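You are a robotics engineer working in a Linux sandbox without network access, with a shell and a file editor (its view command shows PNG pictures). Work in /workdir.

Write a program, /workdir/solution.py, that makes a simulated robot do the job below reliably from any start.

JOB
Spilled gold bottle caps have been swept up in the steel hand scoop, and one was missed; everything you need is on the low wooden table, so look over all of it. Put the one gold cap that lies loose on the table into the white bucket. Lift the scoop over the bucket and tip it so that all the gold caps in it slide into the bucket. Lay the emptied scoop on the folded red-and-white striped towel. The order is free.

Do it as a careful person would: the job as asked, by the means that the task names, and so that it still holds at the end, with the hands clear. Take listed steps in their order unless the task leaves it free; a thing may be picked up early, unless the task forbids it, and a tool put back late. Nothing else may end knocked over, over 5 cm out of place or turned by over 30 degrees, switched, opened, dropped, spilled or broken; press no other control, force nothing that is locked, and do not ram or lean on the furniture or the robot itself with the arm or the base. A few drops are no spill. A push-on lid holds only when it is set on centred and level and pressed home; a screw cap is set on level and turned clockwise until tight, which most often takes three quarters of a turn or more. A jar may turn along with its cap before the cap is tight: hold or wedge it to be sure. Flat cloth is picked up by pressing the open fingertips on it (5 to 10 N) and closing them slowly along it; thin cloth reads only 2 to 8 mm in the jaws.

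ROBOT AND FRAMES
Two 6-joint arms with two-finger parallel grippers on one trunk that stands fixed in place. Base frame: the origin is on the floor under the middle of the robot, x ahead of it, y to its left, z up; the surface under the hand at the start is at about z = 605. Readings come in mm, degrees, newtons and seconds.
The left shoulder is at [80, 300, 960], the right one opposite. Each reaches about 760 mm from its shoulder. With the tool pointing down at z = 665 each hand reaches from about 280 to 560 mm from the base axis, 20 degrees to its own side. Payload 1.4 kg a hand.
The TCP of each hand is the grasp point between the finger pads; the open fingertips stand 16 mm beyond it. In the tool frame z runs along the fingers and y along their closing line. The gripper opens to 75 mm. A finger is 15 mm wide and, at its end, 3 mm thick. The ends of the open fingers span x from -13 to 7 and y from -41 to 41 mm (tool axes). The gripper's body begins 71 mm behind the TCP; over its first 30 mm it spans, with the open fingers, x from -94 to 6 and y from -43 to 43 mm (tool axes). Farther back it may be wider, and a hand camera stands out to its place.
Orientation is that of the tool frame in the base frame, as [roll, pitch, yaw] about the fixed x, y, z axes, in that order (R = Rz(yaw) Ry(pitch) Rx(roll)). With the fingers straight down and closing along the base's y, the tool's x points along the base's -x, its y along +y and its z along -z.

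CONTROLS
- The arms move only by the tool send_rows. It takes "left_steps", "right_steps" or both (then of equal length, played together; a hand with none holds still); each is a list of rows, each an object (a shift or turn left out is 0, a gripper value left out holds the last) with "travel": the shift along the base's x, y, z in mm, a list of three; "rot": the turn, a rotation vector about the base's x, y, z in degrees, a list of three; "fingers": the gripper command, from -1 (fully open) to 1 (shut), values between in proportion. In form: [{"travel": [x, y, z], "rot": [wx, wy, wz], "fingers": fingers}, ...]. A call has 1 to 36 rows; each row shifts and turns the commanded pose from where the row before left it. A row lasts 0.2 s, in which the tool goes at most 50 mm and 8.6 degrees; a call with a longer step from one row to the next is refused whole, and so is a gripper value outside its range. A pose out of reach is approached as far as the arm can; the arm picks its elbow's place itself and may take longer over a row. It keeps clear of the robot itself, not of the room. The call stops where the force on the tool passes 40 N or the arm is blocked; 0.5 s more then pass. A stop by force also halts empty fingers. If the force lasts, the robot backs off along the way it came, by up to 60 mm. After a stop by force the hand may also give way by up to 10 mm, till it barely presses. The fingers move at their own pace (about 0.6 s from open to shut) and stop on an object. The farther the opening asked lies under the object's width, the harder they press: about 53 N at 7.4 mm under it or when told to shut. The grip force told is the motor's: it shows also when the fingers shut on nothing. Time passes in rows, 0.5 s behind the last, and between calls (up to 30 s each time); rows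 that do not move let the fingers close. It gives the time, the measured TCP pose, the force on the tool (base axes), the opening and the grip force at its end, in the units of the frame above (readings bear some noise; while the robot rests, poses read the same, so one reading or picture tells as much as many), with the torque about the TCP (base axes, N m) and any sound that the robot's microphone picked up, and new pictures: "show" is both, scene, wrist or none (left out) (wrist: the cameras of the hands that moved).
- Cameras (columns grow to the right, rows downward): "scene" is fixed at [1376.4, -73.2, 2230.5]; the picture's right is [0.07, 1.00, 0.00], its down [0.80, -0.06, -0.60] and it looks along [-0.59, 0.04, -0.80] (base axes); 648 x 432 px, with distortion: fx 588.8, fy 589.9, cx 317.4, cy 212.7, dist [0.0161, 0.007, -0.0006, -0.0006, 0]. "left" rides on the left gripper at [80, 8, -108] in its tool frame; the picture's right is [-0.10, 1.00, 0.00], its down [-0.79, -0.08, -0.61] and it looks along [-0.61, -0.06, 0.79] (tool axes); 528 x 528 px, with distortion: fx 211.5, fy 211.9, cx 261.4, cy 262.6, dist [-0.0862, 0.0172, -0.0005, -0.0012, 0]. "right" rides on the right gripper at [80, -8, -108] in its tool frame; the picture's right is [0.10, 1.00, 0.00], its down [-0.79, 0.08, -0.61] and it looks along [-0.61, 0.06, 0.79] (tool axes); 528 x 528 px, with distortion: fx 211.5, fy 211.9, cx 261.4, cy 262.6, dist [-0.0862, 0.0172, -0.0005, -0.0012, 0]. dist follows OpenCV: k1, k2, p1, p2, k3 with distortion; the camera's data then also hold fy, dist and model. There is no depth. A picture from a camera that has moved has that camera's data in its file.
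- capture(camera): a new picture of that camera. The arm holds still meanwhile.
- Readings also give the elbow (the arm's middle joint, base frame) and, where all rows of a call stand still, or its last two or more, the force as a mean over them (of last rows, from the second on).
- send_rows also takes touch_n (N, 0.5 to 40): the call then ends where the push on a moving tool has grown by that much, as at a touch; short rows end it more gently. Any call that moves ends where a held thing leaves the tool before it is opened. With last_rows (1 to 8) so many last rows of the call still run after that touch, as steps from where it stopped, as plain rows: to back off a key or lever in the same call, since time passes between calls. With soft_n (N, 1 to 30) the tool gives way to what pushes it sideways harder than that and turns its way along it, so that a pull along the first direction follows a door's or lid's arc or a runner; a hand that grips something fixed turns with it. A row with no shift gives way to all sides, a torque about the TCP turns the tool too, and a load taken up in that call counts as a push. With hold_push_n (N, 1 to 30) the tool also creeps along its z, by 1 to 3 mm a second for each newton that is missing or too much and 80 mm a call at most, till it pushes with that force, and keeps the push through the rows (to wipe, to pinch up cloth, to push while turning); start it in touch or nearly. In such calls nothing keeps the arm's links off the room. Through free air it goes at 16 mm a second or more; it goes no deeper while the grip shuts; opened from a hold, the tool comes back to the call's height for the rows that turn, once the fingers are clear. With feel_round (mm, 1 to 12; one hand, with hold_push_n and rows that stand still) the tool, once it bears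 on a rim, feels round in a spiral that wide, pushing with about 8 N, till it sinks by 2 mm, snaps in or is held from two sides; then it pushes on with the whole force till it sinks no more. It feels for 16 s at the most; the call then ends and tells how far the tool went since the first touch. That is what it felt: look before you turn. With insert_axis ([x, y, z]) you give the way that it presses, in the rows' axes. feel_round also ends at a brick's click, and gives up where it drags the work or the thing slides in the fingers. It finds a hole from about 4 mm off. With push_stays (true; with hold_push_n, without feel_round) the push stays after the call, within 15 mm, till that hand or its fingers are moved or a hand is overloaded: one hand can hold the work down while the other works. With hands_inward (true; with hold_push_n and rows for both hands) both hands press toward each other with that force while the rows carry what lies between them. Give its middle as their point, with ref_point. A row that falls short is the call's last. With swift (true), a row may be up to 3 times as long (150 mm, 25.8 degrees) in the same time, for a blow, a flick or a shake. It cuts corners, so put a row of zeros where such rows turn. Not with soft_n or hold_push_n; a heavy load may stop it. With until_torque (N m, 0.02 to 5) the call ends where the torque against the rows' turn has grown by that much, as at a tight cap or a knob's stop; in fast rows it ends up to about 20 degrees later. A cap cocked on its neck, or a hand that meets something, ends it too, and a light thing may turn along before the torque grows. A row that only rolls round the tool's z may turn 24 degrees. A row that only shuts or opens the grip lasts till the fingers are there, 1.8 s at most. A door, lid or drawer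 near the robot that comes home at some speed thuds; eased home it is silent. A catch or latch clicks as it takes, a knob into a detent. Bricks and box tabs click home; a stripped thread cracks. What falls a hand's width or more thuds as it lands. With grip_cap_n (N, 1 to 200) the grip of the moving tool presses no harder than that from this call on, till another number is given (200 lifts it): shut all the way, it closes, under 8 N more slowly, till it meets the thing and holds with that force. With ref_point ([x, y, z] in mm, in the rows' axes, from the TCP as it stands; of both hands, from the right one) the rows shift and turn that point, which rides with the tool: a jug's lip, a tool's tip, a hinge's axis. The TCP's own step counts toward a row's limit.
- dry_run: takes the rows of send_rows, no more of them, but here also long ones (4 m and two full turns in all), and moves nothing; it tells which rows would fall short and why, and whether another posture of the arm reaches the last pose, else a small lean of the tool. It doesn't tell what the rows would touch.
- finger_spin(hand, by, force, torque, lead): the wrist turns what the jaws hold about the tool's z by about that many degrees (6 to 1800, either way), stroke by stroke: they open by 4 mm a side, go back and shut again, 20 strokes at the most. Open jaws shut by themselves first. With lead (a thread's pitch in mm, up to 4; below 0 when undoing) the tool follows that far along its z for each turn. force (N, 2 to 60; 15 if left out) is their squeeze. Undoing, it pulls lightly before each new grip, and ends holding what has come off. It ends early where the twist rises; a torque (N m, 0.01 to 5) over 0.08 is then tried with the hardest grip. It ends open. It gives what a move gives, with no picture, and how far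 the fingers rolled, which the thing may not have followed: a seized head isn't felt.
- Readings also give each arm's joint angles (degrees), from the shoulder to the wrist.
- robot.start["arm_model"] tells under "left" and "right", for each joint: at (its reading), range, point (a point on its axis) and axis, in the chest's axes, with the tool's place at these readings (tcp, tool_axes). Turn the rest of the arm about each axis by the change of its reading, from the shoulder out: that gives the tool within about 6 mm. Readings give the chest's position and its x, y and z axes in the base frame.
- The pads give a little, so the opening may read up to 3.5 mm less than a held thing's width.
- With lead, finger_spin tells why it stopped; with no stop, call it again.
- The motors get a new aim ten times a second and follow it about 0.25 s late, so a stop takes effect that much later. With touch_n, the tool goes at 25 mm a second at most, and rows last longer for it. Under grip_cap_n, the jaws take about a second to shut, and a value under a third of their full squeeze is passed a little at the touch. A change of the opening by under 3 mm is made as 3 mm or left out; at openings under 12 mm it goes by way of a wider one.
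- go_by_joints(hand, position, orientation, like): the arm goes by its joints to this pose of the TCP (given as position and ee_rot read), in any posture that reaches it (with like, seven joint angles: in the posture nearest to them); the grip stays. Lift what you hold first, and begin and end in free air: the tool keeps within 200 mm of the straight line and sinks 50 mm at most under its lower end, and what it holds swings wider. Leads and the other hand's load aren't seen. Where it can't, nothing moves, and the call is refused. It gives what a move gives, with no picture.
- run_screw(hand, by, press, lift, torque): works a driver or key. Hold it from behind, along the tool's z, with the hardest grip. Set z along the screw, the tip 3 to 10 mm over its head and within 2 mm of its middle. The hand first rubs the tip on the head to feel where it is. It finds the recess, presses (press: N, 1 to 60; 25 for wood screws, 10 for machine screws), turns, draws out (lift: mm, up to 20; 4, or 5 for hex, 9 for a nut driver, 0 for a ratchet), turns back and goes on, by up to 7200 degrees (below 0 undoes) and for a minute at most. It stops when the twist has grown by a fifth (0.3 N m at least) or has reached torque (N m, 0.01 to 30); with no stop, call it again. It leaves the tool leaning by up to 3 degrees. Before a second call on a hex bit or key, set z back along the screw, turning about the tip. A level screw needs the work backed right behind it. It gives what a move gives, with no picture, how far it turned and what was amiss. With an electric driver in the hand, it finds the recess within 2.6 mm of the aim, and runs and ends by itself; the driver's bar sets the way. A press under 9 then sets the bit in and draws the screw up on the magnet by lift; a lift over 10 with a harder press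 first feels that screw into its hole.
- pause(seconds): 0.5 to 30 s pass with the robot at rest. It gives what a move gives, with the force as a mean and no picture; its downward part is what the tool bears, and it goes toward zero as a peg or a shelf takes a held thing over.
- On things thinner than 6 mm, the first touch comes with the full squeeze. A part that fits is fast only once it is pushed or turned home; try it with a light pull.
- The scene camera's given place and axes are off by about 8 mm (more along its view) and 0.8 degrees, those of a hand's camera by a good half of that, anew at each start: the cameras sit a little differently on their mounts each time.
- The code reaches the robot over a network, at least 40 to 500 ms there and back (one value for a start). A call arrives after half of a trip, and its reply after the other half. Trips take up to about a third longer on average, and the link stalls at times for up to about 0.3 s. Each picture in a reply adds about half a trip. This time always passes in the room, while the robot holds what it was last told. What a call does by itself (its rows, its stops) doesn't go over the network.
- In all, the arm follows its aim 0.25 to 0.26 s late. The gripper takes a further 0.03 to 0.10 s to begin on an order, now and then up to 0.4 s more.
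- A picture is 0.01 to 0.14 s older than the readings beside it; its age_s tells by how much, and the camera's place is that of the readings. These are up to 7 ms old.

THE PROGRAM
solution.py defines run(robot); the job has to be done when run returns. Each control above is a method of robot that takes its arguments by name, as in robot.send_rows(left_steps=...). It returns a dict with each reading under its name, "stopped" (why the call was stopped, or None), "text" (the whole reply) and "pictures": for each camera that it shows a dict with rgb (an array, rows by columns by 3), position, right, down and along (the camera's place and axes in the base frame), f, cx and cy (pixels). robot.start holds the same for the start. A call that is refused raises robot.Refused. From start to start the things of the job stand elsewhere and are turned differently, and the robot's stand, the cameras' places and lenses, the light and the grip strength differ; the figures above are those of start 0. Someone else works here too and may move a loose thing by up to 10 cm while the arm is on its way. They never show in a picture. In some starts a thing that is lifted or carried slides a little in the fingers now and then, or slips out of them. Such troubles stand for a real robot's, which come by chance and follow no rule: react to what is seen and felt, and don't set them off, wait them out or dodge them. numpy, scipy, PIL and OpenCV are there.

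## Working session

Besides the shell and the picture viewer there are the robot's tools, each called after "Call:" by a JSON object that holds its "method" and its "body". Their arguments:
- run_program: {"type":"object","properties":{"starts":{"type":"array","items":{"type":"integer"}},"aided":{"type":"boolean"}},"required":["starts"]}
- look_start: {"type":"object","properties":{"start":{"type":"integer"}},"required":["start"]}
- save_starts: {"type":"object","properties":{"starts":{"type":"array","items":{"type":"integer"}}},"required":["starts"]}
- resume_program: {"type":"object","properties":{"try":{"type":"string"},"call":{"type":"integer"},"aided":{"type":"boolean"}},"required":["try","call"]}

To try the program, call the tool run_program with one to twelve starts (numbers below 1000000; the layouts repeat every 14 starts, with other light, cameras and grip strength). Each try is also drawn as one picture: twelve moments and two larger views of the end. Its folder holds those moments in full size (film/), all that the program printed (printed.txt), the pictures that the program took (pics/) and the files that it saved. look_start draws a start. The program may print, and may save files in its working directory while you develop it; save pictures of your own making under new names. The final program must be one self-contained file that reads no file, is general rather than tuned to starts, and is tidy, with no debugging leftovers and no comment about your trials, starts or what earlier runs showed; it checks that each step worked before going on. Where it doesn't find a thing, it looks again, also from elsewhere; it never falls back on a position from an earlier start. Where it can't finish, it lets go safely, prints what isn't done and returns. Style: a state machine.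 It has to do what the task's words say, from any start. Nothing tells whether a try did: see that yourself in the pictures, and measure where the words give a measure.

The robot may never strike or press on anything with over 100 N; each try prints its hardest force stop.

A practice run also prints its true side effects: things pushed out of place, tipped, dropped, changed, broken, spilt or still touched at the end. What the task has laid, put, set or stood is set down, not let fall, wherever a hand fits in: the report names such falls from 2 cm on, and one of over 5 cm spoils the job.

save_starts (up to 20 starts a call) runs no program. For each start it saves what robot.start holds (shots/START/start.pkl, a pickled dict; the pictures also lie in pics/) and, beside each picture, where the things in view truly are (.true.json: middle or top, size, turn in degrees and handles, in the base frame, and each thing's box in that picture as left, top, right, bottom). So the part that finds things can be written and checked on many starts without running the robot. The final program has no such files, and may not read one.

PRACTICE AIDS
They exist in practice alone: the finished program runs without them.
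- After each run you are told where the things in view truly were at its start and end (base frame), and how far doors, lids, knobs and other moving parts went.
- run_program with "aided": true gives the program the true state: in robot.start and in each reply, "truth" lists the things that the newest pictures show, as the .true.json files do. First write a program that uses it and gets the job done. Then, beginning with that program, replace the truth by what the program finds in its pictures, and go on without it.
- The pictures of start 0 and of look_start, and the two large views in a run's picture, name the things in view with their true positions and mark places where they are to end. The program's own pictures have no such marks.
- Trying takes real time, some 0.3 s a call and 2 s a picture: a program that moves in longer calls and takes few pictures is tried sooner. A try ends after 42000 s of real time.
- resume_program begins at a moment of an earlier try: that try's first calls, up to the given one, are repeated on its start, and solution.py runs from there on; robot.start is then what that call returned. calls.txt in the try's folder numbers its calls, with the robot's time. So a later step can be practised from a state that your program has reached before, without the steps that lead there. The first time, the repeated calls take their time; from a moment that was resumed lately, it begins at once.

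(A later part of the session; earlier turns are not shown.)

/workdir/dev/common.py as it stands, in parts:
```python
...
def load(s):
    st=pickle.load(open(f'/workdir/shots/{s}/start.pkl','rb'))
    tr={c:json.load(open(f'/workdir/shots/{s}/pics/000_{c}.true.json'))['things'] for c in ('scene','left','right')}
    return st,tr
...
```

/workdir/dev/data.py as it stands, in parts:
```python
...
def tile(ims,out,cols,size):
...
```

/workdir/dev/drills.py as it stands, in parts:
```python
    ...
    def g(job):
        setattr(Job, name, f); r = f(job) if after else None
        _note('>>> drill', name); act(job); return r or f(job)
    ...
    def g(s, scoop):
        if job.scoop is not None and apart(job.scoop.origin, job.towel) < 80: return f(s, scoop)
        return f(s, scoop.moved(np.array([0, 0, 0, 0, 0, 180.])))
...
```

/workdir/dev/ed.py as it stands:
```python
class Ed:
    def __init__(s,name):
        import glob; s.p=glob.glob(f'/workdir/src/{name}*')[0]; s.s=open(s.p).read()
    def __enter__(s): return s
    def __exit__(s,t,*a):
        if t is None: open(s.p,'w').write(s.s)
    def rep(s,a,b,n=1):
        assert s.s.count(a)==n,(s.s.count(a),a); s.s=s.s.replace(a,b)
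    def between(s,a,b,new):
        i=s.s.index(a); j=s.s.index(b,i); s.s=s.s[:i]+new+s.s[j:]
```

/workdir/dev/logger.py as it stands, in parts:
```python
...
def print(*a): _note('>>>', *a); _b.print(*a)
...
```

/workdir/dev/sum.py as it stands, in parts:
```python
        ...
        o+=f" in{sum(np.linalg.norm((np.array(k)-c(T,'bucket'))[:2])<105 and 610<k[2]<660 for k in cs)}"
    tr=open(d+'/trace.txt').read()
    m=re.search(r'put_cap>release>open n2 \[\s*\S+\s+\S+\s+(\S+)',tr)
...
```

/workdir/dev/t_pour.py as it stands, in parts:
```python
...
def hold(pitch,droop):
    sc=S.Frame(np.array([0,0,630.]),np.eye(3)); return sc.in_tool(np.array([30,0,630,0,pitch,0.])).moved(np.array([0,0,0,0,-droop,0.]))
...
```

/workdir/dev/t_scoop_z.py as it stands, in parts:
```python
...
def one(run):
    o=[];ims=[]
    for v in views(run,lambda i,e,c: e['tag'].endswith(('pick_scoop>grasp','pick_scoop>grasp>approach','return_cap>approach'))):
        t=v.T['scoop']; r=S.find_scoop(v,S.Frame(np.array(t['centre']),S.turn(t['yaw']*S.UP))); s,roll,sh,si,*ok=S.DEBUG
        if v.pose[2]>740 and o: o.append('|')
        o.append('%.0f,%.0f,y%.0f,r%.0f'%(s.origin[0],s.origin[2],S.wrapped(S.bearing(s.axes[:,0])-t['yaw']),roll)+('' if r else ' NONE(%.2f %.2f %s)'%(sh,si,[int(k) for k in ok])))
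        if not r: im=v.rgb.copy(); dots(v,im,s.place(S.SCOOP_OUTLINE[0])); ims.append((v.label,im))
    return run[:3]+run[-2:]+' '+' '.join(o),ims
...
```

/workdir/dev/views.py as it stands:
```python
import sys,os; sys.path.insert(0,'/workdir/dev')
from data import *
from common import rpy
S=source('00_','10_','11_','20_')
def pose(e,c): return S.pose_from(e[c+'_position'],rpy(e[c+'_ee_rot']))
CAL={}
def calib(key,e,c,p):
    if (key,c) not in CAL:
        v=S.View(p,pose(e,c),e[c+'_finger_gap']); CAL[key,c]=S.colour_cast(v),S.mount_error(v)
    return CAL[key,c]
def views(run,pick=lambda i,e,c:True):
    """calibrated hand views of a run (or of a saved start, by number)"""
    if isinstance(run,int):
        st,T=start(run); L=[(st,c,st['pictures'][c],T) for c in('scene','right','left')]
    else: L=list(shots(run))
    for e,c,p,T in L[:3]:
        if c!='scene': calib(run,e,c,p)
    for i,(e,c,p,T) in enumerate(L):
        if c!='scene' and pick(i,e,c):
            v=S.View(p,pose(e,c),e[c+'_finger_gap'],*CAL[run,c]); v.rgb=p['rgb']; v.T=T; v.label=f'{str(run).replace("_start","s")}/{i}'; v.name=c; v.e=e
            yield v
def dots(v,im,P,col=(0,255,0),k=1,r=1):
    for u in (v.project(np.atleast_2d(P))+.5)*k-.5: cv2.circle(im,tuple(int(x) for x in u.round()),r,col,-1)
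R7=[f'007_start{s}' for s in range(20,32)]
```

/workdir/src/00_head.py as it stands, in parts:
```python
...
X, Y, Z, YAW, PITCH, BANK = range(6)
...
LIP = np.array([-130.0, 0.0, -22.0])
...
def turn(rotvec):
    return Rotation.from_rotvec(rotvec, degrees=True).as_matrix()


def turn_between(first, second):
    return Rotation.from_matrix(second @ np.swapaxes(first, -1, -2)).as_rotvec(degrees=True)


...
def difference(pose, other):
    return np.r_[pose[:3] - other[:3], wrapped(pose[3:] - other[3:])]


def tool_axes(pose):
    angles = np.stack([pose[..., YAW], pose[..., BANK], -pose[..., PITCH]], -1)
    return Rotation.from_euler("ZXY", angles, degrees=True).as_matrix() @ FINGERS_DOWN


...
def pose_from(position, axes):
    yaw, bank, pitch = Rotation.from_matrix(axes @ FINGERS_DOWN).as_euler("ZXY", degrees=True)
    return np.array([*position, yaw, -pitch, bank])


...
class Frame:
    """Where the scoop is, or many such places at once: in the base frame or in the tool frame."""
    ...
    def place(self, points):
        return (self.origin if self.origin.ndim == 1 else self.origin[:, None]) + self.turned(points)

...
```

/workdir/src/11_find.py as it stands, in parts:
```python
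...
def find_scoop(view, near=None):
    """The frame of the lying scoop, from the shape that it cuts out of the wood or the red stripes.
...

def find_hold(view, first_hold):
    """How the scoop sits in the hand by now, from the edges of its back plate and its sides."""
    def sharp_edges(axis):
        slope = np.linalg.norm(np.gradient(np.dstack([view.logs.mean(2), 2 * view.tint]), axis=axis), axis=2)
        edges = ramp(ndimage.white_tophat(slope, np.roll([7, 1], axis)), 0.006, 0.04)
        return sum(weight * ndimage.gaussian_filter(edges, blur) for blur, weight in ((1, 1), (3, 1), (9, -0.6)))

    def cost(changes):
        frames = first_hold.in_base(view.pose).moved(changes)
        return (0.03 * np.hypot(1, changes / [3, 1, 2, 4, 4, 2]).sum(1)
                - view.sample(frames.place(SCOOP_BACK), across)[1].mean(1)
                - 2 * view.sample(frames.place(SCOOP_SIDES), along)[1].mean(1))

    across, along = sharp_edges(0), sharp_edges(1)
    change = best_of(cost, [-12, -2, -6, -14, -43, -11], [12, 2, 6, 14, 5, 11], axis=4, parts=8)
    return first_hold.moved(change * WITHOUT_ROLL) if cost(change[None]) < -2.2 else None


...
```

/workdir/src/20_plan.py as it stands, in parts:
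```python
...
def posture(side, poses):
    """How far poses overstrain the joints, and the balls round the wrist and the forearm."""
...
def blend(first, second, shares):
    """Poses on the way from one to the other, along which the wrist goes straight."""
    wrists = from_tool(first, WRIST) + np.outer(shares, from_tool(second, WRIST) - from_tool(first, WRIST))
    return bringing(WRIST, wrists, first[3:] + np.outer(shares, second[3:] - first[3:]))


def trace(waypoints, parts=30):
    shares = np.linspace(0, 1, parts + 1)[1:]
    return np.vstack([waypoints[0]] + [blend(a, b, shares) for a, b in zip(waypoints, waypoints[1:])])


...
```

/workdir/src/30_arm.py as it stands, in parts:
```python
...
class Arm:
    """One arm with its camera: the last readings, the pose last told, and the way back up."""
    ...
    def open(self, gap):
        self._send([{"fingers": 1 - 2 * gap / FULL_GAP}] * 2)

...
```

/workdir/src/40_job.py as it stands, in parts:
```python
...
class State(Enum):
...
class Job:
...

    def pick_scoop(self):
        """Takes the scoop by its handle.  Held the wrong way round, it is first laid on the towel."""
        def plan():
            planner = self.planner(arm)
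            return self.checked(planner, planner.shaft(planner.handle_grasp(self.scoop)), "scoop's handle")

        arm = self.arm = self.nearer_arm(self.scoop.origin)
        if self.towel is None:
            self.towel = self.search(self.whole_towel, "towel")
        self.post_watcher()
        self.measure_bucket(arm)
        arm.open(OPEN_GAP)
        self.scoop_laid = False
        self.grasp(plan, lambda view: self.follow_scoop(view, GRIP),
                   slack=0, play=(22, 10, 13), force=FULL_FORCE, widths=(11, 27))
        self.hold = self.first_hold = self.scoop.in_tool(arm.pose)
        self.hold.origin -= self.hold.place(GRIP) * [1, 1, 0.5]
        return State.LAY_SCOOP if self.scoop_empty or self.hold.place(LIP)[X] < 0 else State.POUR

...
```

```bash
cd /workdir && cat dev/data.py dev/kin.py dev/common.py; python3 - <<'E'
import sys; sys.path.insert(0,'dev')
from data import *
L=pickle.load(open('runs/015_start92/log.pkl','rb'))
for e in L:
    if 55<=e['n']<=85 and not e['pictures']: print(e['n'],e['tag'][-30:],e['right_position'],e['right_ee_rot'],e['right_joint angles'])
E
```

```text
import pickle,glob,sys,numpy as np,cv2,json,types
np.set_printoptions(precision=2,suppress=True,linewidth=220)
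def source(*names):
    m=types.ModuleType('sol'); sys.modules['sol']=m
    for f in sorted(glob.glob('/workdir/src/*.py')):
        if not names or any(n in f for n in names): exec(compile(open(f).read(),f,'exec'),m.__dict__)
    return m
def shots(run):
    """(entry, camera name, picture, truth so far) for each picture of a run"""
    d=glob.glob('/workdir/runs/'+run+'*')[0] if not run.startswith('/') else run
    T={}
    for e in pickle.load(open(d+'/log.pkl','rb')):
        if e.get('truth'):
            T=dict(T)
            for t in e['truth']: T[t['name'].split()[-1]]=t
            T['caps']=[t['centre'] for t in e['truth'] if t['name']=='spare screw cap']
        for c,p in e['pictures'].items():
            yield e,c,{**p,'rgb':cv2.imdecode(p['rgb'],1)},T
def start(s):
    st=pickle.load(open(f'/workdir/shots/{s}/start.pkl','rb')); T={'caps':[]}
    for c in ('scene','left','right'):
        for t in json.load(open(f'/workdir/shots/{s}/pics/000_{c}.true.json'))['things']:
            T[t['name'].split()[-1]]=t
            if t['name']=='spare screw cap' and t['centre'] not in T['caps']: T['caps'].append(t['centre'])
    return st,T
def tile(ims,out,cols,size):
    rows=(len(ims)+cols-1)//cols; W=np.zeros((rows*size,cols*size,3),np.uint8)
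    for i,(lab,im) in enumerate(ims):
        im=np.clip(im,0,255).astype(np.uint8)
        if im.ndim==2: im=np.dstack([im]*3)
        k=size/max(im.shape[:2]); im=cv2.resize(im,None,fx=k,fy=k,interpolation=cv2.INTER_AREA if k<1 else cv2.INTER_CUBIC)[:size,:size].copy()
        cv2.putText(im,str(lab),(2,12),0,0.42,(255,0,255),1,cv2.LINE_AA)
        W[(i//cols)*size:(i//cols)*size+im.shape[0],(i%cols)*size:(i%cols)*size+im.shape[1]]=im
    cv2.imwrite(out,W[...,::-1])
import numpy as np
UP=np.array([0,0,1.])
def ik(side,p,R):
    """p (n,3), R (n,3,3) -> angles (n,6), frames"""
    base=np.array([60,300*side,960.])
    wc=p-44*R[...,0]-166*R[...,2]
    d=wc-base; rad=d*[1,1,0]; rad=rad/np.linalg.norm(rad,axis=-1,keepdims=True)
    lat=np.cross(UP,rad); z=R[...,2]
    dot=lambda a,b:(a*b).sum(-1)
    pitch=np.arctan2(dot(z,rad),z[...,2])%(2*np.pi)
    l4=rad*np.sin(pitch)[...,None]+UP*np.cos(pitch)[...,None]
    a5=np.cross(l4,lat)
    q5=np.arcsin(np.clip(dot(z,lat),-1,1))
    q6=np.arctan2(dot(R[...,1],a5),-dot(R[...,0],a5))
    j4=wc-74*l4; sh=base+20*rad
    r,h=dot(j4-sh,rad),(j4-sh)[...,2]; D=np.hypot(r,h)
    bend=np.arccos(np.clip((D*D-264**2-252.3**2)/(2*264*252.3),-1,1))
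    q2=np.arctan2(r,h)-np.arctan2(252.3*np.sin(bend),264+252.3*np.cos(bend))
    q3=bend+np.radians(13.76)
    fa=rad*np.sin(q2+q3)[...,None]+UP*np.cos(q2+q3)[...,None]
    q=np.degrees(np.stack([np.arctan2(rad[...,1],rad[...,0]),q2,q3,pitch-q2-q3,q5,q6],-1))
    return q,D,dict(wc=wc,l4=l4,a5=a5,j4=j4,fa=fa,lat=lat)
def tool_spheres(side,gap):
    s=[]
    for k in (-1,1):
        g=gap/2
        s+=[(-3,k*(g+1),8,8),(-8,k*(g+5),-15,14),(-14,k*(g+9),-36,18)]
        s+=[(x,k*(g+12),-58,17) for x in (-5,-30,-55,-82)]
        s+=[(x,k*30,-82,19) for x in (-6,-44,-82)]
    s+=[(-82,0,-90,19),(-6,0,-82,19)]
    s+=[(-44,0,z,32) for z in (-105,-125,-145,-166,-185)]
    s+=[(87,8*side,-117,21)]+[(x,6*side,-122,10) for x in (5,25,45,62)]
    return np.array(s,float)
def spheres(side,p,R,gap):
    q,D,f=ik(side,p,R); T=tool_spheres(side,gap)
    C=[p[...,None,:]+np.einsum('...ij,kj->...ki',R,T[:,:3])]; r=list(T[:,3])
    for c,rr in [(f['wc']+48*f['a5'],33),(f['wc']+68*f['a5'],35),(f['wc']+62*f['a5']-22*f['l4'],31),(f['j4']+30*f['l4'],38),(f['j4']+14*f['lat'],35),(f['j4']-14*f['lat'],35)]+[(f['j4']-t*f['fa'],38) for t in (35,65,95,125,155,185)]:
        C.append(c[...,None,:]); r.append(rr)
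    return np.concatenate(C,-2),np.array(r),q,D
import json,pickle,numpy as np,cv2
from scipy.spatial.transform import Rotation as Rot
from scipy.optimize import least_squares
np.set_printoptions(precision=1,suppress=True,linewidth=200)
def load(s):
    st=pickle.load(open(f'/workdir/shots/{s}/start.pkl','rb'))
    tr={c:json.load(open(f'/workdir/shots/{s}/pics/000_{c}.true.json'))['things'] for c in ('scene','left','right')}
    return st,tr
class Cam:
    def __init__(s,p):
        s.p=np.array(p['position'],float)
        R=np.array([p['right'],p['down'],p['along']],float).T
        u,_,v=np.linalg.svd(R); s.R=u@v
        s.K=np.array([[p['f'],0,p['cx']],[0,p.get('fy',p['f']),p['cy']],[0,0,1.]])
        s.d=np.array(p.get('dist',np.zeros(5)),float); s.rgb=p.get('rgb')
    def moved(s,x):
        import copy
        c=copy.copy(s); c.p=s.p+x[:3]; c.R=Rot.from_rotvec(np.radians(x[3:6])).as_matrix()@s.R; return c
    def proj(s,P):
        q=(np.atleast_2d(P)-s.p)@s.R
        x,y=q[:,0]/q[:,2],q[:,1]/q[:,2]; r=x*x+y*y; k1,k2,p1,p2,k3=s.d
        g=1+k1*r+k2*r*r+k3*r**3
        u=x*g+2*p1*x*y+p2*(r+2*x*x); v=y*g+p1*(r+2*y*y)+2*p2*x*y
        o=np.c_[u*s.K[0,0]+s.K[0,2],v*s.K[1,1]+s.K[1,2]]
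        o[q[:,2]<=1]=-1e4
        return o
    def ray(s,uv):
        n=cv2.undistortPointsIter(np.array(uv,float).reshape(-1,1,2),s.K,s.d,None,None,(3,50,1e-9)).reshape(-1,2)
        return np.c_[n,np.ones(len(n))]@s.R.T
    def on(s,uv,z):
        r=s.ray(uv); return s.p+r*((z-s.p[2])/r[:,2:])
def rpy(a): return Rot.from_euler('xyz',a,degrees=True).as_matrix()
55 pick_cap>grasp>approach [452.2, -214.3, 659.2] [169.1, -24.6, 116.9] [-3.4, 67.1, 0.0, 88.9, 26.8, 63.4, 61.4]
56 pick_cap>grasp>lower [451.4, -213.9, 650.9] [169.6, -24.6, 117.2] [-3.3, 68.7, 0.0, 87.8, 26.8, 63.6, 61.0]
57 pick_cap>grasp>lower [456.3, -210.2, 642.9] [169.5, -24.6, 118.0] [-2.7, 71.1, 0.0, 84.6, 27.8, 63.6, 60.7]
58 pick_cap>grasp>lower [458.0, -204.1, 635.8] [170.1, -24.6, 118.8] [-1.7, 73.0, 0.0, 82.0, 28.9, 63.9, 60.7]
59 pick_cap>grasp>lower [460.6, -202.1, 629.4] [170.4, -24.5, 119.5] [-1.3, 74.9, 0.0, 79.5, 29.8, 64.1, 60.3]
60 pick_cap>grasp>lower [462.0, -201.9, 628.3] [172.1, -25.5, 118.9] [-1.3, 76.6, 0.0, 75.9, 33.6, 64.1, 60.2]
61 pick_cap>grasp>lower [462.2, -201.9, 628.9] [172.1, -25.4, 118.9] [-1.3, 76.5, 0.0, 76.0, 33.6, 64.1, 60.2]
63 pick_cap>grasp>grip [463.7, -198.0, 627.5] [171.1, -25.0, 119.8] [-0.7, 76.4, 0.0, 76.3, 32.3, 64.1, 60.3]
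64 put_cap>retreat [407.9, -263.1, 927.2] [166.5, -26.2, 119.4] [-12.0, 27.7, 0.0, 91.6, 67.8, 61.6, 50.0]
65 put_cap>approach>travel [532.2, -88.8, 937.5] [-177.3, -23.7, -36.4] [35.1, 43.2, 0.0, 62.3, 63.9, 111.4, -111.0]
66 recover>rest [532.2, -88.8, 937.5] [-177.3, -23.7, -36.4] [35.1, 43.2, 0.0, 62.3, 63.9, 111.4, -111.0]
67 recover>release>open [532.3, -89.0, 937.5] [-177.3, -23.7, -36.4] [35.1, 43.2, 0.0, 62.3, 63.9, 111.4, -111.1]
68 survey>search>look_for>travel [502.3, -54.4, 934.9] [180.0, -23.2, -24.6] [39.9, 39.2, 0.0, 69.4, 61.0, 110.8, -117.4]
69 survey>search>look_for>travel [498.9, -51.9, 933.2] [179.7, -22.9, -23.7] [40.3, 38.9, 0.0, 70.1, 60.8, 110.6, -117.8]
70 survey>search>look_for>travel [494.5, -46.1, 933.9] [179.5, -22.9, -22.8] [41.2, 38.7, 0.0, 70.3, 60.9, 110.7, -117.8]
71 survey>search>look_for>travel [490.9, -41.7, 933.9] [179.4, -22.9, -22.1] [41.9, 38.6, 0.0, 70.5, 61.0, 110.8, -117.7]
72 survey>search>look_for>travel [489.9, -42.3, 934.2] [179.4, -22.9, -22.1] [41.9, 38.3, 0.0, 70.9, 60.9, 110.7, -117.7]
73 survey>search>look_for>travel [489.3, -43.0, 933.9] [179.3, -22.9, -22.1] [41.9, 38.2, 0.0, 71.1, 60.8, 110.7, -117.8]
74 survey>search>look_for>travel [489.3, -43.0, 933.9] [179.3, -22.9, -22.0] [41.9, 38.2, 0.0, 71.2, 60.8, 110.7, -117.8]
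75 recover>rest [489.3, -43.0, 933.9] [179.3, -22.9, -22.0] [41.9, 38.2, 0.0, 71.2, 60.8, 110.7, -117.8]
76 survey>search>look_for>travel [482.2, -36.0, 936.8] [178.7, -22.3, -20.7] [43.0, 38.2, 0.0, 70.2, 62.5, 110.5, -117.7]
77 survey>search>look_for>travel [473.8, -26.4, 942.0] [178.0, -22.1, -18.9] [44.5, 38.2, 0.0, 69.0, 64.4, 110.6, -117.8]
78 survey>search>look_for>travel [469.8, -23.5, 941.6] [177.6, -22.0, -18.2] [45.1, 38.1, 0.0, 69.1, 64.8, 110.7, -117.7]
79 survey>search>look_for>travel [464.8, -19.1, 942.5] [176.9, -21.7, -17.2] [45.9, 38.3, 0.0, 68.5, 65.9, 110.7, -117.7]
80 survey>search>look_for>travel [460.6, -15.3, 943.1] [176.2, -21.4, -16.1] [46.6, 38.6, 0.0, 67.7, 67.0, 110.7, -117.8]
81 survey>search>look_for>travel [460.1, -14.2, 942.8] [176.2, -21.4, -16.0] [46.7, 38.6, 0.0, 67.7, 67.0, 110.7, -117.8]
82 recover>rest [460.0, -14.2, 942.7] [176.2, -21.4, -16.0] [46.7, 38.6, 0.0, 67.7, 67.0, 110.7, -117.8]
83 survey>search>look_for>travel [451.0, -8.2, 941.7] [175.0, -21.0, -14.3] [48.1, 38.8, 0.0, 67.5, 68.2, 110.9, -117.7]
84 survey>search>look_for>travel [443.2, -0.7, 941.3] [174.0, -20.7, -12.5] [49.4, 39.2, 0.0, 66.8, 69.4, 111.1, -117.8]
85 survey>search>look_for>travel [434.1, 5.9, 941.9] [172.5, -20.5, -10.6] [50.9, 39.8, 0.0, 65.8, 71.3, 111.6, -117.8]
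```

```bash
cd /workdir && python3 - <<'E'
import sys; sys.path.insert(0,'dev')
from ed import Ed
with Ed('30') as e:
    e.rep('''        self.pose = pose_from(reply[self.name + "_position"], axes)
''','''        self.pose = pose_from(reply[self.name + "_position"], axes)
        shoulder, *_, wrist = reply[self.name + "_joint angles"]
        self.pose[YAW] += 360 * round((shoulder - wrist - self.pose[YAW]) / 360)
''')
    e.rep('''                self.aim = self.aim + difference(self.pose, self.aim)
''','''                self.aim = self.pose.copy()
''')
    e.rep("np.clip(difference(self.pose, part[row]), -shortfall, shortfall)","np.clip(self.pose - part[row], -shortfall, shortfall)")
E
grep -n "difference\|wrapped" src/*.py; W=230 dev/ctx 015_start84 "row 10" 48 3
```

```text
src/00_head.py:94:def wrapped(angle):
src/00_head.py:98:def difference(pose, other):
src/00_head.py:99:    return np.r_[pose[:3] - other[:3], wrapped(pose[3:] - other[3:])]
src/00_head.py:124:        return 0.0 if self.axis is None else wrapped(2 * (self.axis - yaw)) / 2
src/20_plan.py:248:            return bringing(self.hold.place(SOLE), [*towel[:2], TOWEL_Z + 1], wrapped(angles + self.level()))
 cap None
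#110 t203 r survey>look_for>travel n13 [ 470 -350.8 941.6 74.6 0.1 -0.9] F[2.3 -0.2 1.8] g41.6/0 
#111 right pic43 survey>look_for
 cap None
#112 t207 l survey>look_for>travel n13 [468.9 351 942 -74.5 0.2 0.1] F[-4.8 -0.4 -1.7] g62.4/0 
#113 left pic44 survey>look_for
 cap None
#114 t210.4 r ps>post_watcher>travel n10 [ 371.2 -333.5 1047.3 55.7 47.4 -0.2] F[0.7 2.6 -1.2] g41.6/0.1 
#115 right pic45 ps>post_watcher
 bucket [547.8 -64.4]
#116 t214.8 l ps>measure_bucket>travel n13 [462 6.1 953.5 -36.8 18.1 -0.3] F[-7.8 5.5 -3.1] g62.4/0.1 
#117 left pic46 ps>measure_bucket
 bucket [545.4 -47 ]
#118 t216.9 l ps>open n2 [462.1 5.8 953.9 -36.9 18.2 -0.3] F[-5.5 4 -3] g62.4/0 
#119 t220.2 l ps>g>a>travel n11 [524.6 269.7 938.6 -2.8 8.5 0.3] F[-6.3 0.5 -0.3] g62.4/0.1 
 bucket [548.2 -64.2]
#121 t223.6 l ps>g>a n8 [539.5 269.1 770.9 -2.5 5.7 0.2] F[-1.7 0 1] g62.4/0.1 
 bucket [549 -63.5]
#123 left pic49 ps>g>a
 scoop (([521.8 279.4 633.3]) [-2.2 0 0 ]))
#124 t228.8 l ps>g>a n8 [552.1 276.9 673.5 -2.3 4.9 0.2] F[-6 -0.3 2.3] g62.4/0.1 
#125 left pic50 ps>g>a
 scoop (([523.9 275.5 632.4]) [-2.5 0 0 ]))
#126 t232.2 l ps>g>a n3 [555.5 275.4 671.2 -2.4 5.2 0.2] F[-7.7 0 2] g62.4/0.1 
#127 t233.4 l ps>grasp>lower n2 [555.7 274.6 665.9 -2.5 5.4 0.2] F[-4.1 2 1.5] g62.4/0.1 
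#128 t234.7 l ps>grasp>lower n2 [554.2 274.8 657.5 -2.5 5.2 0.2] F[-6.1 -0.1 2.6] g62.4/0 
#129 t235.9 l ps>grasp>lower n2 [550.8 274.7 647.6 -2.5 4.8 0.2] F[-6.2 0.5 2.7] g62.4/0 
#130 t237.1 l ps>grasp>lower n2 [553.6 274 639.8 -2.5 4.9 0.2] F[-8.5 0.8 3] g62.4/0 
#131 t238.4 l ps>grasp>lower n2 [554 274.1 635.9 -2.5 4.9 0.2] F[-8.3 0 2] g62.4/0.1 
#132 t239.6 l ps>grasp>lower n2 [554.1 273.9 632.1 -2.5 4.9 0.2] F[-7.2 0.9 3.6] g62.4/0.1 
#133 left pic51 ps>grasp
 scoop (([523.6 271.8 631.4]) [-2.5 0 0 ]))
#134 t243.2 l ps>grasp>grip n3 [556 273.3 630.8 -2.5 5.5 0 ] F[-1.9 1.1 1.9] g18.4/52.4 
#135 t247.7 l pour>retreat n18 [526.7 272.8 925.5 -2.3 7.1 0.5] F[12 -0.9 1.9] g17.8/52.7 
#136 left pic52 pour>look_past_scoop
 truth {scoop: ([485 269 893] 2 34) caps: [[569 -61 617] [440 273 867] [403 267 849]]}
 hold (([27.6 1.5 12.3]) [ -0.1 -24.4 0 ]))
#137 t255.8 l pour>travel n20 [539.7 124.8 937.1 85.6 -22.9 -12.1] F[5.8 0.3 0.7] g15.4/53.2 
#138 left pic53 pour>look_past_scoop
 truth {scoop: ([546 81 925] 88 42) caps: [[569 -61 617] [541 19 917] [545 -13 917]]}
 hold (([17.6 2.9 21.2]) [ -2.2 -35.6 0.7]))
 bucket [547.2 -63.3]
#140 t262.2 l pour>travel n5 [536.3 115.5 944.8 89.8 -33 -10.4] F[2.7 0.3 -0.3] g15.4/53.4 
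#141 left pic55 pour>look_past_scoop
 truth {scoop: ([542 69 942] 90 41) caps: [[569 -61 617] [539 6 945] [543 -26 950]]}
 hold (([18.8 2.2 20.4]) [ -0.5 -34 0.1]))
 truth {caps: [[569 -61 617] [539 6 945] [544 -25 950]]}
 bucket [547.2 -63.5]
#143 t268 l pour n22 [535.5 77.8 993.6 74.3 2.3 -17.4] F[-0.8 0.7 -0.5] g0/40.6 STOP in row 10 (left hand): the held thing left the tool; the commanded [heard: thud thud thud]
>>> POUR: stopped in row 10 (left hand): the held thing left the tool
#144 pause recover>rest
#145 t270.9 l recover>release>open n2 [535.6 78 993.5 74.3 2.3 -17.4] F[-0.9 0.2 -0.5] g61.6/0.1 
```

```bash
cd /workdir && cat > dev/slides.py <<'E'
"""per scoop hold: true place of the scoop in the tool frame over time, gaps, slips"""
import sys,glob,re; sys.path.insert(0,'/workdir/dev')
from views import *
for d in sorted(sum([glob.glob('/workdir/runs/'+a+'*') for a in sys.argv[1:]],[])):
    try: tr=open(d+'/trace.txt').read().split('\n')
    except Exception: continue
    o=None
    for l in tr:
        m=re.match(r'#\d+ t\S+ (\w) (\S+) n\d+ \[(.*?)\] F.* g([\d.]+)/([\d.]+)(.*)',l)
        if m:
            if 'pick_scoop' in m[2] and m[2].endswith('grip'):
                if o: print(o)
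                p=[float(x) for x in m[3].split()]
                o=f"{d.split('/')[-1].replace('_start','s')} z{p[2]:.0f} F{float(m[5]):.0f} g{m[4]}"; h=m[1]; g=float(m[4]); last=None
            elif o and m[1]==h:
                if 'left the tool' in m[6]: print(o+' SLIP@'+m[2]); o=None
                elif m[2].endswith('open'): print(o); o=None
                elif abs(float(m[4])-g)>0.35: g=float(m[4]); o+=f" g{g}"
        elif o and 'find_hold' in l:
            n=re.findall(r'-?[\d.]+',l.replace('array',''))
            if len(n)==6:
                n=[float(x) for x in n]
                if last is None or abs(n[4]-last)>3: o+=f" [{n[4]:.0f}]"; last=n[4]
            else: o+=' [?]'
    if o: print(o)
E
python3 dev/slides.py 011 012 013 014 015
```

```text
012s35 z629 F60 g18.6 [2] [-3]
012s38 z626 F58 g18.9 [-1] [-4]
012s39 z630 F50 g18.6 SLIP@pour>retreat
012s39 z624 F50 g17.9 [-1] g17.5 [-7] g17.1 [-11]
012s40 z629 F59 g17.6 SLIP@pour>retreat
012s40 z638 F60 g16.2 [?] [?] [?] [?] [?] g15.8 [?] [?]
012s42 z629 F54 g19.2 [1] [4] [-0]
012s43 z629 F60 g19.0 [-2]
012s44 z629 F56 g19.3 [-3] g18.9 [-6]
012s45 z628 F58 g19.0 [1]
012s46 z632 F54 g18.6 [-7] [-11]
012s48 z629 F52 g18.9 [-4]
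013s56 z628 F52 g18.7 SLIP@g>act
013s56 z630 F53 g18.0 [1]
013s57 z623 F60 g19.6 SLIP@g>act
013s57 z625 F60 g19.6 [-1] g20.0 [5] [-0]
013s58 z626 F56 g19.0 g18.5 SLIP@g>act
013s58 z632 F56 g17.5 g17.0 [-22] g16.2 [?] [-32] g15.5 g14.8 [?] [?]
013s59 z628 F58 g18.9 [1] SLIP@g>act
013s59 z631 F58 g18.4 [-2]
013s60 z624 F54 g20.1 [-2]
013s61 z624 F54 g19.5
013s61 z638 F54 g17.7 g17.3 [?] [?] [?]
013s62 z629 F52 g19.0 SLIP@pour>retreat
013s62 z629 F52 g18.7 [-2] [-8] [-12]
013s63 z628 F61 g18.7 g19.4
013s63 z631 F60 g17.9 [2] [-1] [2]
013s64 z629 F50 g18.5 g18.1 SLIP@g>act
013s65 z622 F53 g18.6 [0] [-5] g18.0 [-12]
013s66 z627 F59 g19.2 [2] [-10] g18.3
013s69 z628 F54 g20.2 [-5] [-9] g19.8 g18.9 [-16]
014s41 z626 F54 g19.1 [-0] [5] [-0]
014s70 z625 F54 g18.9 [3] [-3] g18.5 [-9]
014s71 z626 F60 g19.3 [-0] [-6] [-11] g18.9
014s72 z630 F56 g19.2 SLIP@pour>retreat
014s72 z626 F56 g20.0 [-2] [-13] g19.6
014s73 z630 F59 g17.7 SLIP@pour>retreat
014s73 z628 F58 g18.6 [1]
014s74 z626 F54 g20.1 [-4] [-16]
014s75 z629 F54 g19.4 [-10] g18.9 [-16]
014s76 z628 F52 g19.1 [-5] g18.5 [-10]
014s77 z627 F60 g19.1 [1]
014s78 z630 F50 g18.7 SLIP@pour>retreat
014s78 z628 F50 g18.6 [1] [-2]
014s79 z629 F53 g18.6 [1]
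014s80 z628 F58 g18.0 g17.6 [-23] [-27]
015s84 z628 F53 g18.6 SLIP@g>act
015s84 z631 F52 g18.4 g17.8 [-24] g15.4 [-36] SLIP@pour
015s85 z626 F60 g19.9 g20.6
015s85 z627 F60 g19.9 [-3]
015s86 z627 F56 g20.0 g20.5
015s86 z641 F56 g20.6 g20.0 [-22] [-29] [-35] [-39]
015s87 z625 F58 g17.7 [-4] g17.1 [-10] g16.2 [-14]
015s88 z625 F54 g20.3 SLIP@g>act
015s88 z629 F54 g18.9 [-1] [-5]
015s89 z629 F55 g20.1
015s89 z634 F54 g16.5 SLIP@lay_scoop>retreat
015s89 z629 F54 g18.2 SLIP@lay_scoop>retreat
015s89 z630 F54 g17.8 [?] [-43] [?] [?] [?] [?] [?]
015s90 z626 F52 g19.2 [-15] g18.5 [-21]
015s91 z627 F60 g19.4 g18.8 g19.7
015s91 z627 F60 g19.1 [0] [-3]
015s93 z623 F52 g18.3 g17.9 g19.1
015s93 z625 F54 g18.3 [5] [-13] [5]
015s94 z625 F58 g18.0 g18.7
015s94 z627 F58 g18.4 [-2] g18.0 [-7] g17.6
015s95 z627 F50 g19.2 SLIP@g>act
015s95 z638 F50 g20.0 [-14]
```

```bash
cd /workdir && python3 - <<'E'
import sys; sys.path.insert(0,'dev')
from views import *
ims=[]
for v in views('015_start84',lambda i,e,c:i in(51,52,53,54,55,56)):
    im=v.rgb
    ims.append((v.label+v.name,im[130:430,110:410] if v.name=='left' else im[40:300,130:390]))
tile(ims,'/tmp/a.png',3,400)
E
```

```text
(no output)
```

View /tmp/a.png

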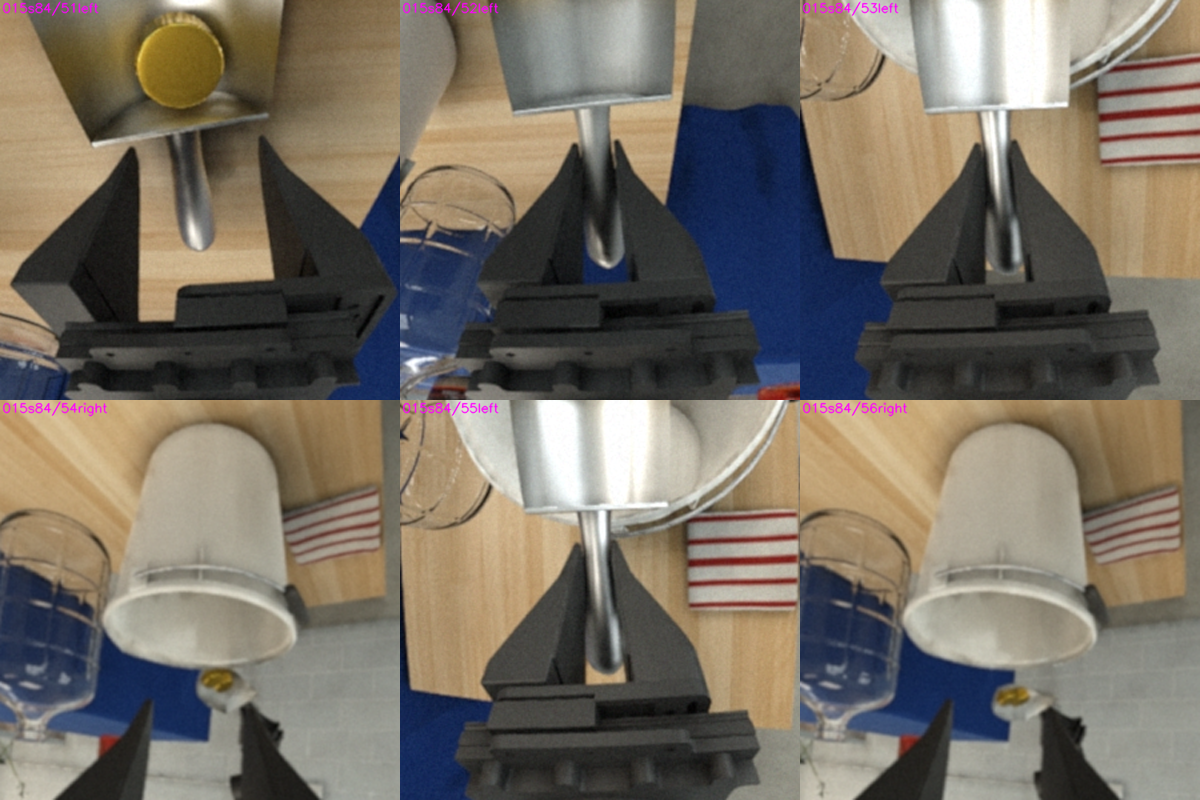

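```bash
cd /workdir && python3 - <<'E'
import sys; sys.path.insert(0,'dev')
from ed import Ed
with Ed('00') as e: e.between('def difference(','def tool_axes','')
E
cat > dev/t_roll.py <<'E'
import sys,glob,re; sys.path.insert(0,'/workdir/dev')
from views import *
from multiprocessing import Pool
S.WITHOUT_ROLL=np.ones(6)
def one(run):
    out=[];cur=None
    for v in views(run,lambda i,e,c:c=='left' and e['tag'] in('pick_scoop>grasp>approach','pick_scoop>grasp')):
        t=v.T['scoop']; ax=S.turn(t['yaw']*S.UP); near=S.Frame(np.array(t['centre'])+ax@[25,0,4],ax)
        f=S.find_scoop(v,near)
        if cur is None: cur=f"{run} tilt{t['tilt']}:"
        cur+=' None' if f is None else f" {np.degrees(np.arcsin(f.axes[2,1])):.0f}"
        if v.e['tag']=='pick_scoop>grasp': out.append((t['tilt'],cur)); cur=None
    return out
runs=[d.split('/')[-1] for a in sys.argv[1:] for d in sorted(glob.glob('/workdir/runs/'+a+'*'))]
with Pool(2) as p: r=sorted(sum(p.map(one,runs),[]))
print(' | '.join(x[1].replace('_start','s') for x in r))
E
time python3 dev/t_roll.py 012 013 014 015
```

```text
012s35 tilt0: 5 5 4 | 012s38 tilt0: 0 3 8 | 012s39 tilt0: 4 3 11 | 012s39 tilt0: 5 3 10 | 012s39 tilt0: 6 3 3 | 012s39 tilt0: 8 2 4 | 012s40 tilt0: 7 2 -1 | 012s42 tilt0: 6 5 4 5 | 012s43 tilt0: 9 8 9 | 012s44 tilt0: 11 10 13 | 012s44 tilt0: 6 9 11 | 012s44 tilt0: 9 11 12 | 012s44 tilt0: 9 11 14 | 012s45 tilt0: 6 2 3 | 012s46 tilt0: 10 10 12 | 012s47 tilt0: 7 7 9 | 012s47 tilt0: 7 8 -3 | 012s47 tilt0: 7 9 9 | 012s47 tilt0: 7 9 9 | 012s47 tilt0: 8 8 -8 | 012s47 tilt0: 9 8 7 | 012s48 tilt0: 7 2 10 | 013s56 tilt0: 9 2 3 | 013s57 tilt0: 7 9 3 9 | 013s57 tilt0: 7 9 8 8 | 013s57 tilt0: 8 8 9 9 | 013s58 tilt0: 10 11 14 | 013s58 tilt0: 8 8 13 | 013s59 tilt0: 6 2 3 | 013s59 tilt1: 5 0 8 | 013s60 tilt0: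 11 9 5 | 013s61 tilt0: 1 7 11 | 013s61 tilt0: 3 15 3 | 013s61 tilt0: 8 8 -8 | 013s62 tilt0: 4 2 3 | 013s62 tilt0: 7 2 1 | 013s63 tilt0: 4 5 2 | 013s64 tilt0: 4 2 3 | 013s65 tilt0: 7 1 2 | 013s66 tilt0: 7 2 3 | 013s69 tilt0: 7 1 9 | 014s41 tilt0: 8 0 9 | 014s70 tilt0: 7 7 5 -1 | 014s71 tilt0: 8 8 8 | 014s72 tilt0: 9 10 13 | 014s72 tilt0: 9 11 12 | 014s73 tilt0: 6 2 8 | 014s74 tilt0: 8 11 10 | 014s75 tilt0: 8 6 8 | 014s76 tilt0: 4 2 9 | 014s77 tilt0: 4 4 5 | 014s78 tilt0: 5 1 2 | 014s78 tilt0: 8 2 1 | 014s79 tilt0: 7 2 3 | 014s80 tilt0: 1 2 4 | 015s84 tilt0: 5 5 5 6 | 015s85 tilt0: 9 10 12 | 015s85 tilt0: 9 9 -5 | 015s86 tilt0: 9 12 6 | 015s87 tilt0: 8 2 -3 | 015s88 tilt0: 8 9 12 | 015s88 tilt0: 9 11 10 | 015s89 tilt0: -22 3 6 | 015s89 tilt0: 7 8 8 | 015s90 tilt0: 7 1 9 | 015s91 tilt0: 2 4 2 | 015s91 tilt0: 5 4 7 | 015s93 tilt0: 9 3 5 | 015s94 tilt0: 6 7 5 | 015s95 tilt0: 7 2 4 | 013s61 tilt0: 0 9 3 | 014s73 tilt4: 6 5 6 | 015s95 tilt4: 1 1 -1 | 015s89 tilt0: 2 0 4 -4 | 013s61 tilt0: 12 -8 -6 | 013s61 tilt0: 2 8 -18 | 015s89 tilt13: -7 -7 0 | 012s40 tilt21: -5 -6 -9 -6 | 012s40 tilt21: -6 -6 -8 -9 | 013s56 tilt21: -4 -2 -3 -6 | 013s63 tilt21: -5 -3 -2 | 015s84 tilt21: -5 -4 -3 | 015s86 tilt21: -5 -0 -7 | 015s94 tilt21: -4 -8 -11 | 015s93 tilt25: -5 -5 -4 | 013s58 tilt26: -3 -7 -9
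real	3m10.850s
user	6m7.314s
sys	0m2.191s
```

```bash
cd /workdir && W=250 dev/ctx 015_start90 "cannot reach" 9 0 3 | grep -v "^ bucket\|post_watcher\|measure_bucket"; echo; W=200 dev/ctx 015_start85 "force on the tool" 16 1 1;  W=200 dev/ctx 015_start85 "did not close" 12 0 1
```

```text
#51 t98.1 r pc>open n2 [447.3 -79.7 952.6 29.6 18.3 0.2] F[-3.1 -1.9 -0.5] g61.5/0.1 
#52 t103.1 r pc>g>a>travel n17 [ 276.3 -131.2 934.2 130.6 -20.2 -8.5] F[1.6 -0.7 -0.7] g61.5/0.1 
#54 t105.8 r pc>g>a n8 [ 276.6 -129.8 849 130.9 -20 -9.3] F[-0.4 0.8 2.4] g61.5/0 ["right hand out of reach approached as far as the arm can: row 5 (row 5: the arm would meet the robots body; short by 27 mm and 0 degrees)"]
>>> PICK_CAP: the right arm cannot reach
--
#66 t131.3 r pc>open n2 [448 -81.9 951.5 29.6 18.1 0.1] F[-3.6 -2.7 -1.6] g61.5/0 
#67 t136.2 r pc>g>a>travel n17 [ 279.2 -134.2 933.7 132.1 -20.1 -8.3] F[3.4 3.3 1.7] g61.5/0 
#69 t139 r pc>g>a n8 [ 279.8 -132 843.8 132.2 -19.9 -9.1] F[0.5 0.2 1.6] g61.5/0.1 ["right hand out of reach approached as far as the arm can: row 5 (row 5: the arm would meet the robots body; short by 24 mm and 0 degrees)"]
#70 t140 r pc>g>a n3 [ 279.8 -132 843.8 132.2 -19.9 -9.1] F[0.4 0.3 1.7] g61.5/0 ["right hand out of reach approached as far as the arm can: row 1 (row 1: the arm would meet the robots body; short by 37 mm and 0 degrees)"]
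>>> PICK_CAP: the right arm cannot reach
--
#82 t165.4 r pc>open n2 [447.9 -79.7 951.2 29.5 18.2 0.6] F[-5.4 -3.5 -1.5] g61.5/0.1 
#83 t170.3 r pc>g>a>travel n17 [ 275.7 -132.2 933.3 131.2 -20.8 -8.2] F[2.1 3.8 1.1] g61.5/0.1 
#85 t172.8 r pc>g>a n8 [ 275.5 -130.2 854.2 131.2 -20.6 -9.1] F[-0.7 1.4 1.6] g61.5/0 ["right hand out of reach approached as far as the arm can: row 4 (row 4: the arm would meet the robots body; short by 5 mm and 0 degrees)"]
#86 t173.7 r pc>g>a n4 [ 275.4 -130.2 854.1 131.2 -20.6 -9.1] F[-0.6 0 1.5] g61.5/0.1 ["right hand out of reach approached as far as the arm can: row 1 (row 1: the arm would meet the robots body; short by 29 mm and 0 degrees)"]
>>> PICK_CAP: the right arm cannot reach

#98 left pic35 pc>g>a
 cap Cap(middle=([337 159.9 621 ]) axis=np.int64(130))
#99 t164.5 l pc>g>a n6 [334.8 163 766.5 -49.4 1.6 0.3] F[-3.1 2.3 0.9] g62.3/0 
 bucket [ 490.4 -101.6]
#101 left pic37 pc>g>a
 cap Cap(middle=([339 158.2 621 ]) axis=np.int64(130))
#102 t168 l pc>g>a n8 [336.9 160.6 665.5 -49.5 1.5 0.3] F[-2.5 1.5 3.1] g62.3/0.1 
#103 left pic38 pc>g>a
 cap Cap(middle=([337.8 158.8 621 ]) axis=np.int64(130))
#104 t169.6 l pc>g>a n3 [337.9 159.8 665.3 -49.5 1.7 0.4] F[-0.4 0.2 2.4] g62.3/0.1 
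#105 t170.7 l pc>grasp>lower n2 [335.9 161.1 657.8 -49.6 1.5 0.3] F[-1.4 0.9 2.1] g62.3/0.1 
#106 t171.8 l pc>grasp>lower n2 [336.6 160.8 649.5 -49.6 1.9 0.2] F[1 -1.3 -0.2] g62.3/0.1 
#107 t172.9 l pc>grasp>lower n2 [335.6 160.9 641.9 -49.8 1.7 0.2] F[-2.3 1.5 2.8] g62.3/0 
#108 t173.9 l pc>grasp>lower n2 [336.8 159.9 635.7 -49.8 1.7 0.2] F[-3 2.1 4.1] g62.3/0 
#109 t175.1 l pc>grasp>lower n2 [337.3 159.3 633.9 -49.8 1.6 0 ] F[-1.7 0.9 9.8] g62.3/0.1 
#110 t176.1 l pc>grasp>lower n2 [338.3 158.6 631.9 -49.9 1.5 -0.4] F[-1.8 2 14.9] g62.3/0.1 
#111 t176.9 l pc>grasp>lower n2 [340.3 157.6 633.7 -49.9 1.7 -0.5] F[1.2 0.2 2.8] g62.3/0 STOP in row 1 (left hand): the force on the tool passed its limit at 40 
>>> PICK_CAP: stopped in row 1 (left hand): the force on the tool passed its limit at 40 N (the readings are from after the stop)
#137 t217.8 l pc>grasp>lower n2 [333.3 162.6 647.9 -49.6 1 0.3] F[-1.3 2.3 2.7] g62.3/0.1 
#138 t218.8 l pc>grasp>lower n2 [335.3 161.1 640.3 -49.6 1.1 0.3] F[-0.8 1 2.2] g62.3/0.1 
#139 t219.9 l pc>grasp>lower n2 [336.1 160.3 634.9 -49.6 1.1 0.3] F[-2.4 1.7 4] g62.3/0.1 
#140 t221.1 l pc>grasp>lower n2 [336.8 159.7 633.7 -49.6 0.9 0.2] F[-1.9 2.2 12.2] g62.3/0.3 
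#141 t222.2 l pc>grasp>lower n2 [337.4 159 632.2 -49.7 0.9 0 ] F[-1.6 1.4 16.1] g61.9/0.2 
#142 t223.3 l pc>grasp>lower n2 [338.2 158.1 631 -49.8 0.8 -0.4] F[-1 1.8 21.2] g61.9/0.1 
#143 t224.3 l pc>grasp>lower n2 [339 157.7 633.7 -49.8 2.1 -0.1] F[3.7 -0.8 3.1] g62.3/0 
#144 left pic51 pc>grasp
 truth {towel: ([340 69 611] -90 0)}
 cap Cap(middle=([340.6 154.8 613 ]) axis=None)
#145 t229.6 l pc>grasp>grip n3 [333.1 156.4 633.5 -49.9 2 -1 ] F[-0.3 -0.9 6.8] g0/45.8 
#146 t231.1 l pc>grasp>open n2 [340.3 163.4 634.4 -49.7 1.7 1.4] F[0.9 1.6 6.2] g62.3/0.1 
>>> PICK_CAP: the fingers did not close on it
```

```bash
cd /workdir && cat > dev/lowers.py <<'E'
import sys,glob,re,numpy as np
np.set_printoptions(precision=1,suppress=True,linewidth=200)
seqs=[]
for d in sorted(sum([glob.glob('/workdir/runs/'+a+'*') for a in sys.argv[1:]],[])):
    try: tr=open(d+'/trace.txt').read().split('\n')
    except Exception: continue
    cur=[]
    for l in tr:
        m=re.match(r'#\d+ t\S+ (\w) (\S+)>lower n\d+ \[(.*?)\] F\[(.*?)\]',l)
        if m: cur.append((float(m[3].split()[2]),float(m[4].split(',')[2]))); tag=m[2]
        elif cur: seqs.append((d.split('/')[-1],tag,np.array(cur))); cur=[]
for tag in sorted({s[1] for s in seqs}):
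    free=[];peak=[]
    for r,t,a in seqs:
        if t!=tag: continue
        f=a[a[:,0]>a[:,0].min()+5,1]
        if len(f): free.append(f.max())
        peak.append(a[:,1].max())
    print(tag,len(peak),'free max',np.sort(free)[-8:],'peak',np.percentile(peak,[10,50,75,90,95,100]))
E
python3 dev/lowers.py 012 013 014 015
```

```text
g>put_cap 1 free max [5.7] peak [8.7 8.7 8.7 8.7 8.7 8.7]
lay_scoop 41 free max [3.2 3.3 3.5 3.6 3.8 4.1 4.5 5.3] peak [2.1 3.  3.8 4.5 5.6 6.1]
let_go 2 free max [3.5 5. ] peak [3.6 4.2 4.6 4.8 4.9 5. ]
pick_cap>grasp 69 free max [4.9 4.9 4.9 4.9 5.  5.1 5.1 5.3] peak [ 6.3  9.3 13.1 15.6 17.7 30.7]
pick_scoop>grasp 86 free max [4.7 4.7 4.7 4.7 4.8 5.  5.2 5.2] peak [ 3.   3.8  4.4  4.8  5.2 11.8]
put_cap 48 free max [5.6 5.7 5.7 5.7 5.9 6.  6.7 7.2] peak [ 5.1  6.2  7.2  7.7  8.3 10.9]
return_cap 4 free max [2.6 3.2 3.5 5. ] peak [ 4.2  5.7  7.6  9.9 10.6 11.4]
```

```bash
cd /workdir && python3 - <<'E'
import sys; sys.path.insert(0,'dev')
from ed import Ed
with Ed('30') as e:
    e.rep('''        self.gap = reply[self.name + "_finger_gap"]
''','''        self.gap = reply[self.name + "_finger_gap"]
        self.push_up = reply[self.name + "_contact_force"][Z]
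''')
    e.rep('''A touch shows as a height that no
        longer follows the command.''','''A touch shows as a height that no
        longer follows the command, or follows it slowly against a push from below.''')
    e.rep('''            stalled = count > 0 and height - self.pose[Z] < 1.5
            if pressed > (9 if stalled else 16):
''','''            sunk = height - self.pose[Z]
            stalled = count > 0 and sunk < 1.5
            if pressed > (9 if stalled else 16) or (sunk < step / 2 and self.push_up > 9):
''')
with Ed('40') as e:
    e.rep('''        return State.LAY_SCOOP if self.scoop_empty or self.hold.place(LIP)[X] < 0 else State.POUR
''','''        return self.next_for_scoop()
''')
    e.rep('''        return State.LAY_SCOOP if self.scoop_empty else State.POUR
''','''        return self.next_for_scoop()
''')
    e.rep('''        """Takes the scoop by its handle.  Held the wrong way round, it is first laid on the towel."""''','''        """Takes the scoop by its handle."""''')
    e.rep('''    def holding(self):''','''    def next_for_scoop(self):
        """Held the wrong way round for pouring, a full scoop is laid on the towel and taken anew."""
        return State.LAY_SCOOP if self.scoop_empty or self.first_hold.place(LIP)[X] < 0 else State.POUR

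    def holding(self):''')
E
cat > dev/probe_body.py <<'E'

import pickle
def run(robot):
    arm = Arm(robot, "right"); out = []
    rng = np.random.default_rng(0)
    while len(out) < 160:
        y, z = rng.uniform(-260, 40), rng.uniform(620, 980)
        ang = [rng.uniform(-50, 160), rng.uniform(-25, 28), rng.uniform(-12, 12)]
        a, b = np.array([380, y, z, *ang]), np.array([130, y, z, *ang])
        if posture(-1, np.array([a, (a + b) / 2, b]))[0].max() > 0: continue
        part = np.vstack([arm.pose, blend(arm.pose, a, np.arange(1, 7) / 6), np.linspace(a, b, 26)[1:]])
        axes = tool_axes(part)
        r = robot.dry_run(right_steps=[{"travel": s.tolist(), "rot": w.tolist()} for s, w in zip(np.diff(part[:, :3], axis=0), turn_between(axes[:-1], axes[1:]))])
        out.append((part, r["text"]))
    pickle.dump(out, open("body.pkl", "wb"))
    print(out[0][1][:500])
E
dev/build dev/probe_body.py
```

```text
1303 solution.py
```

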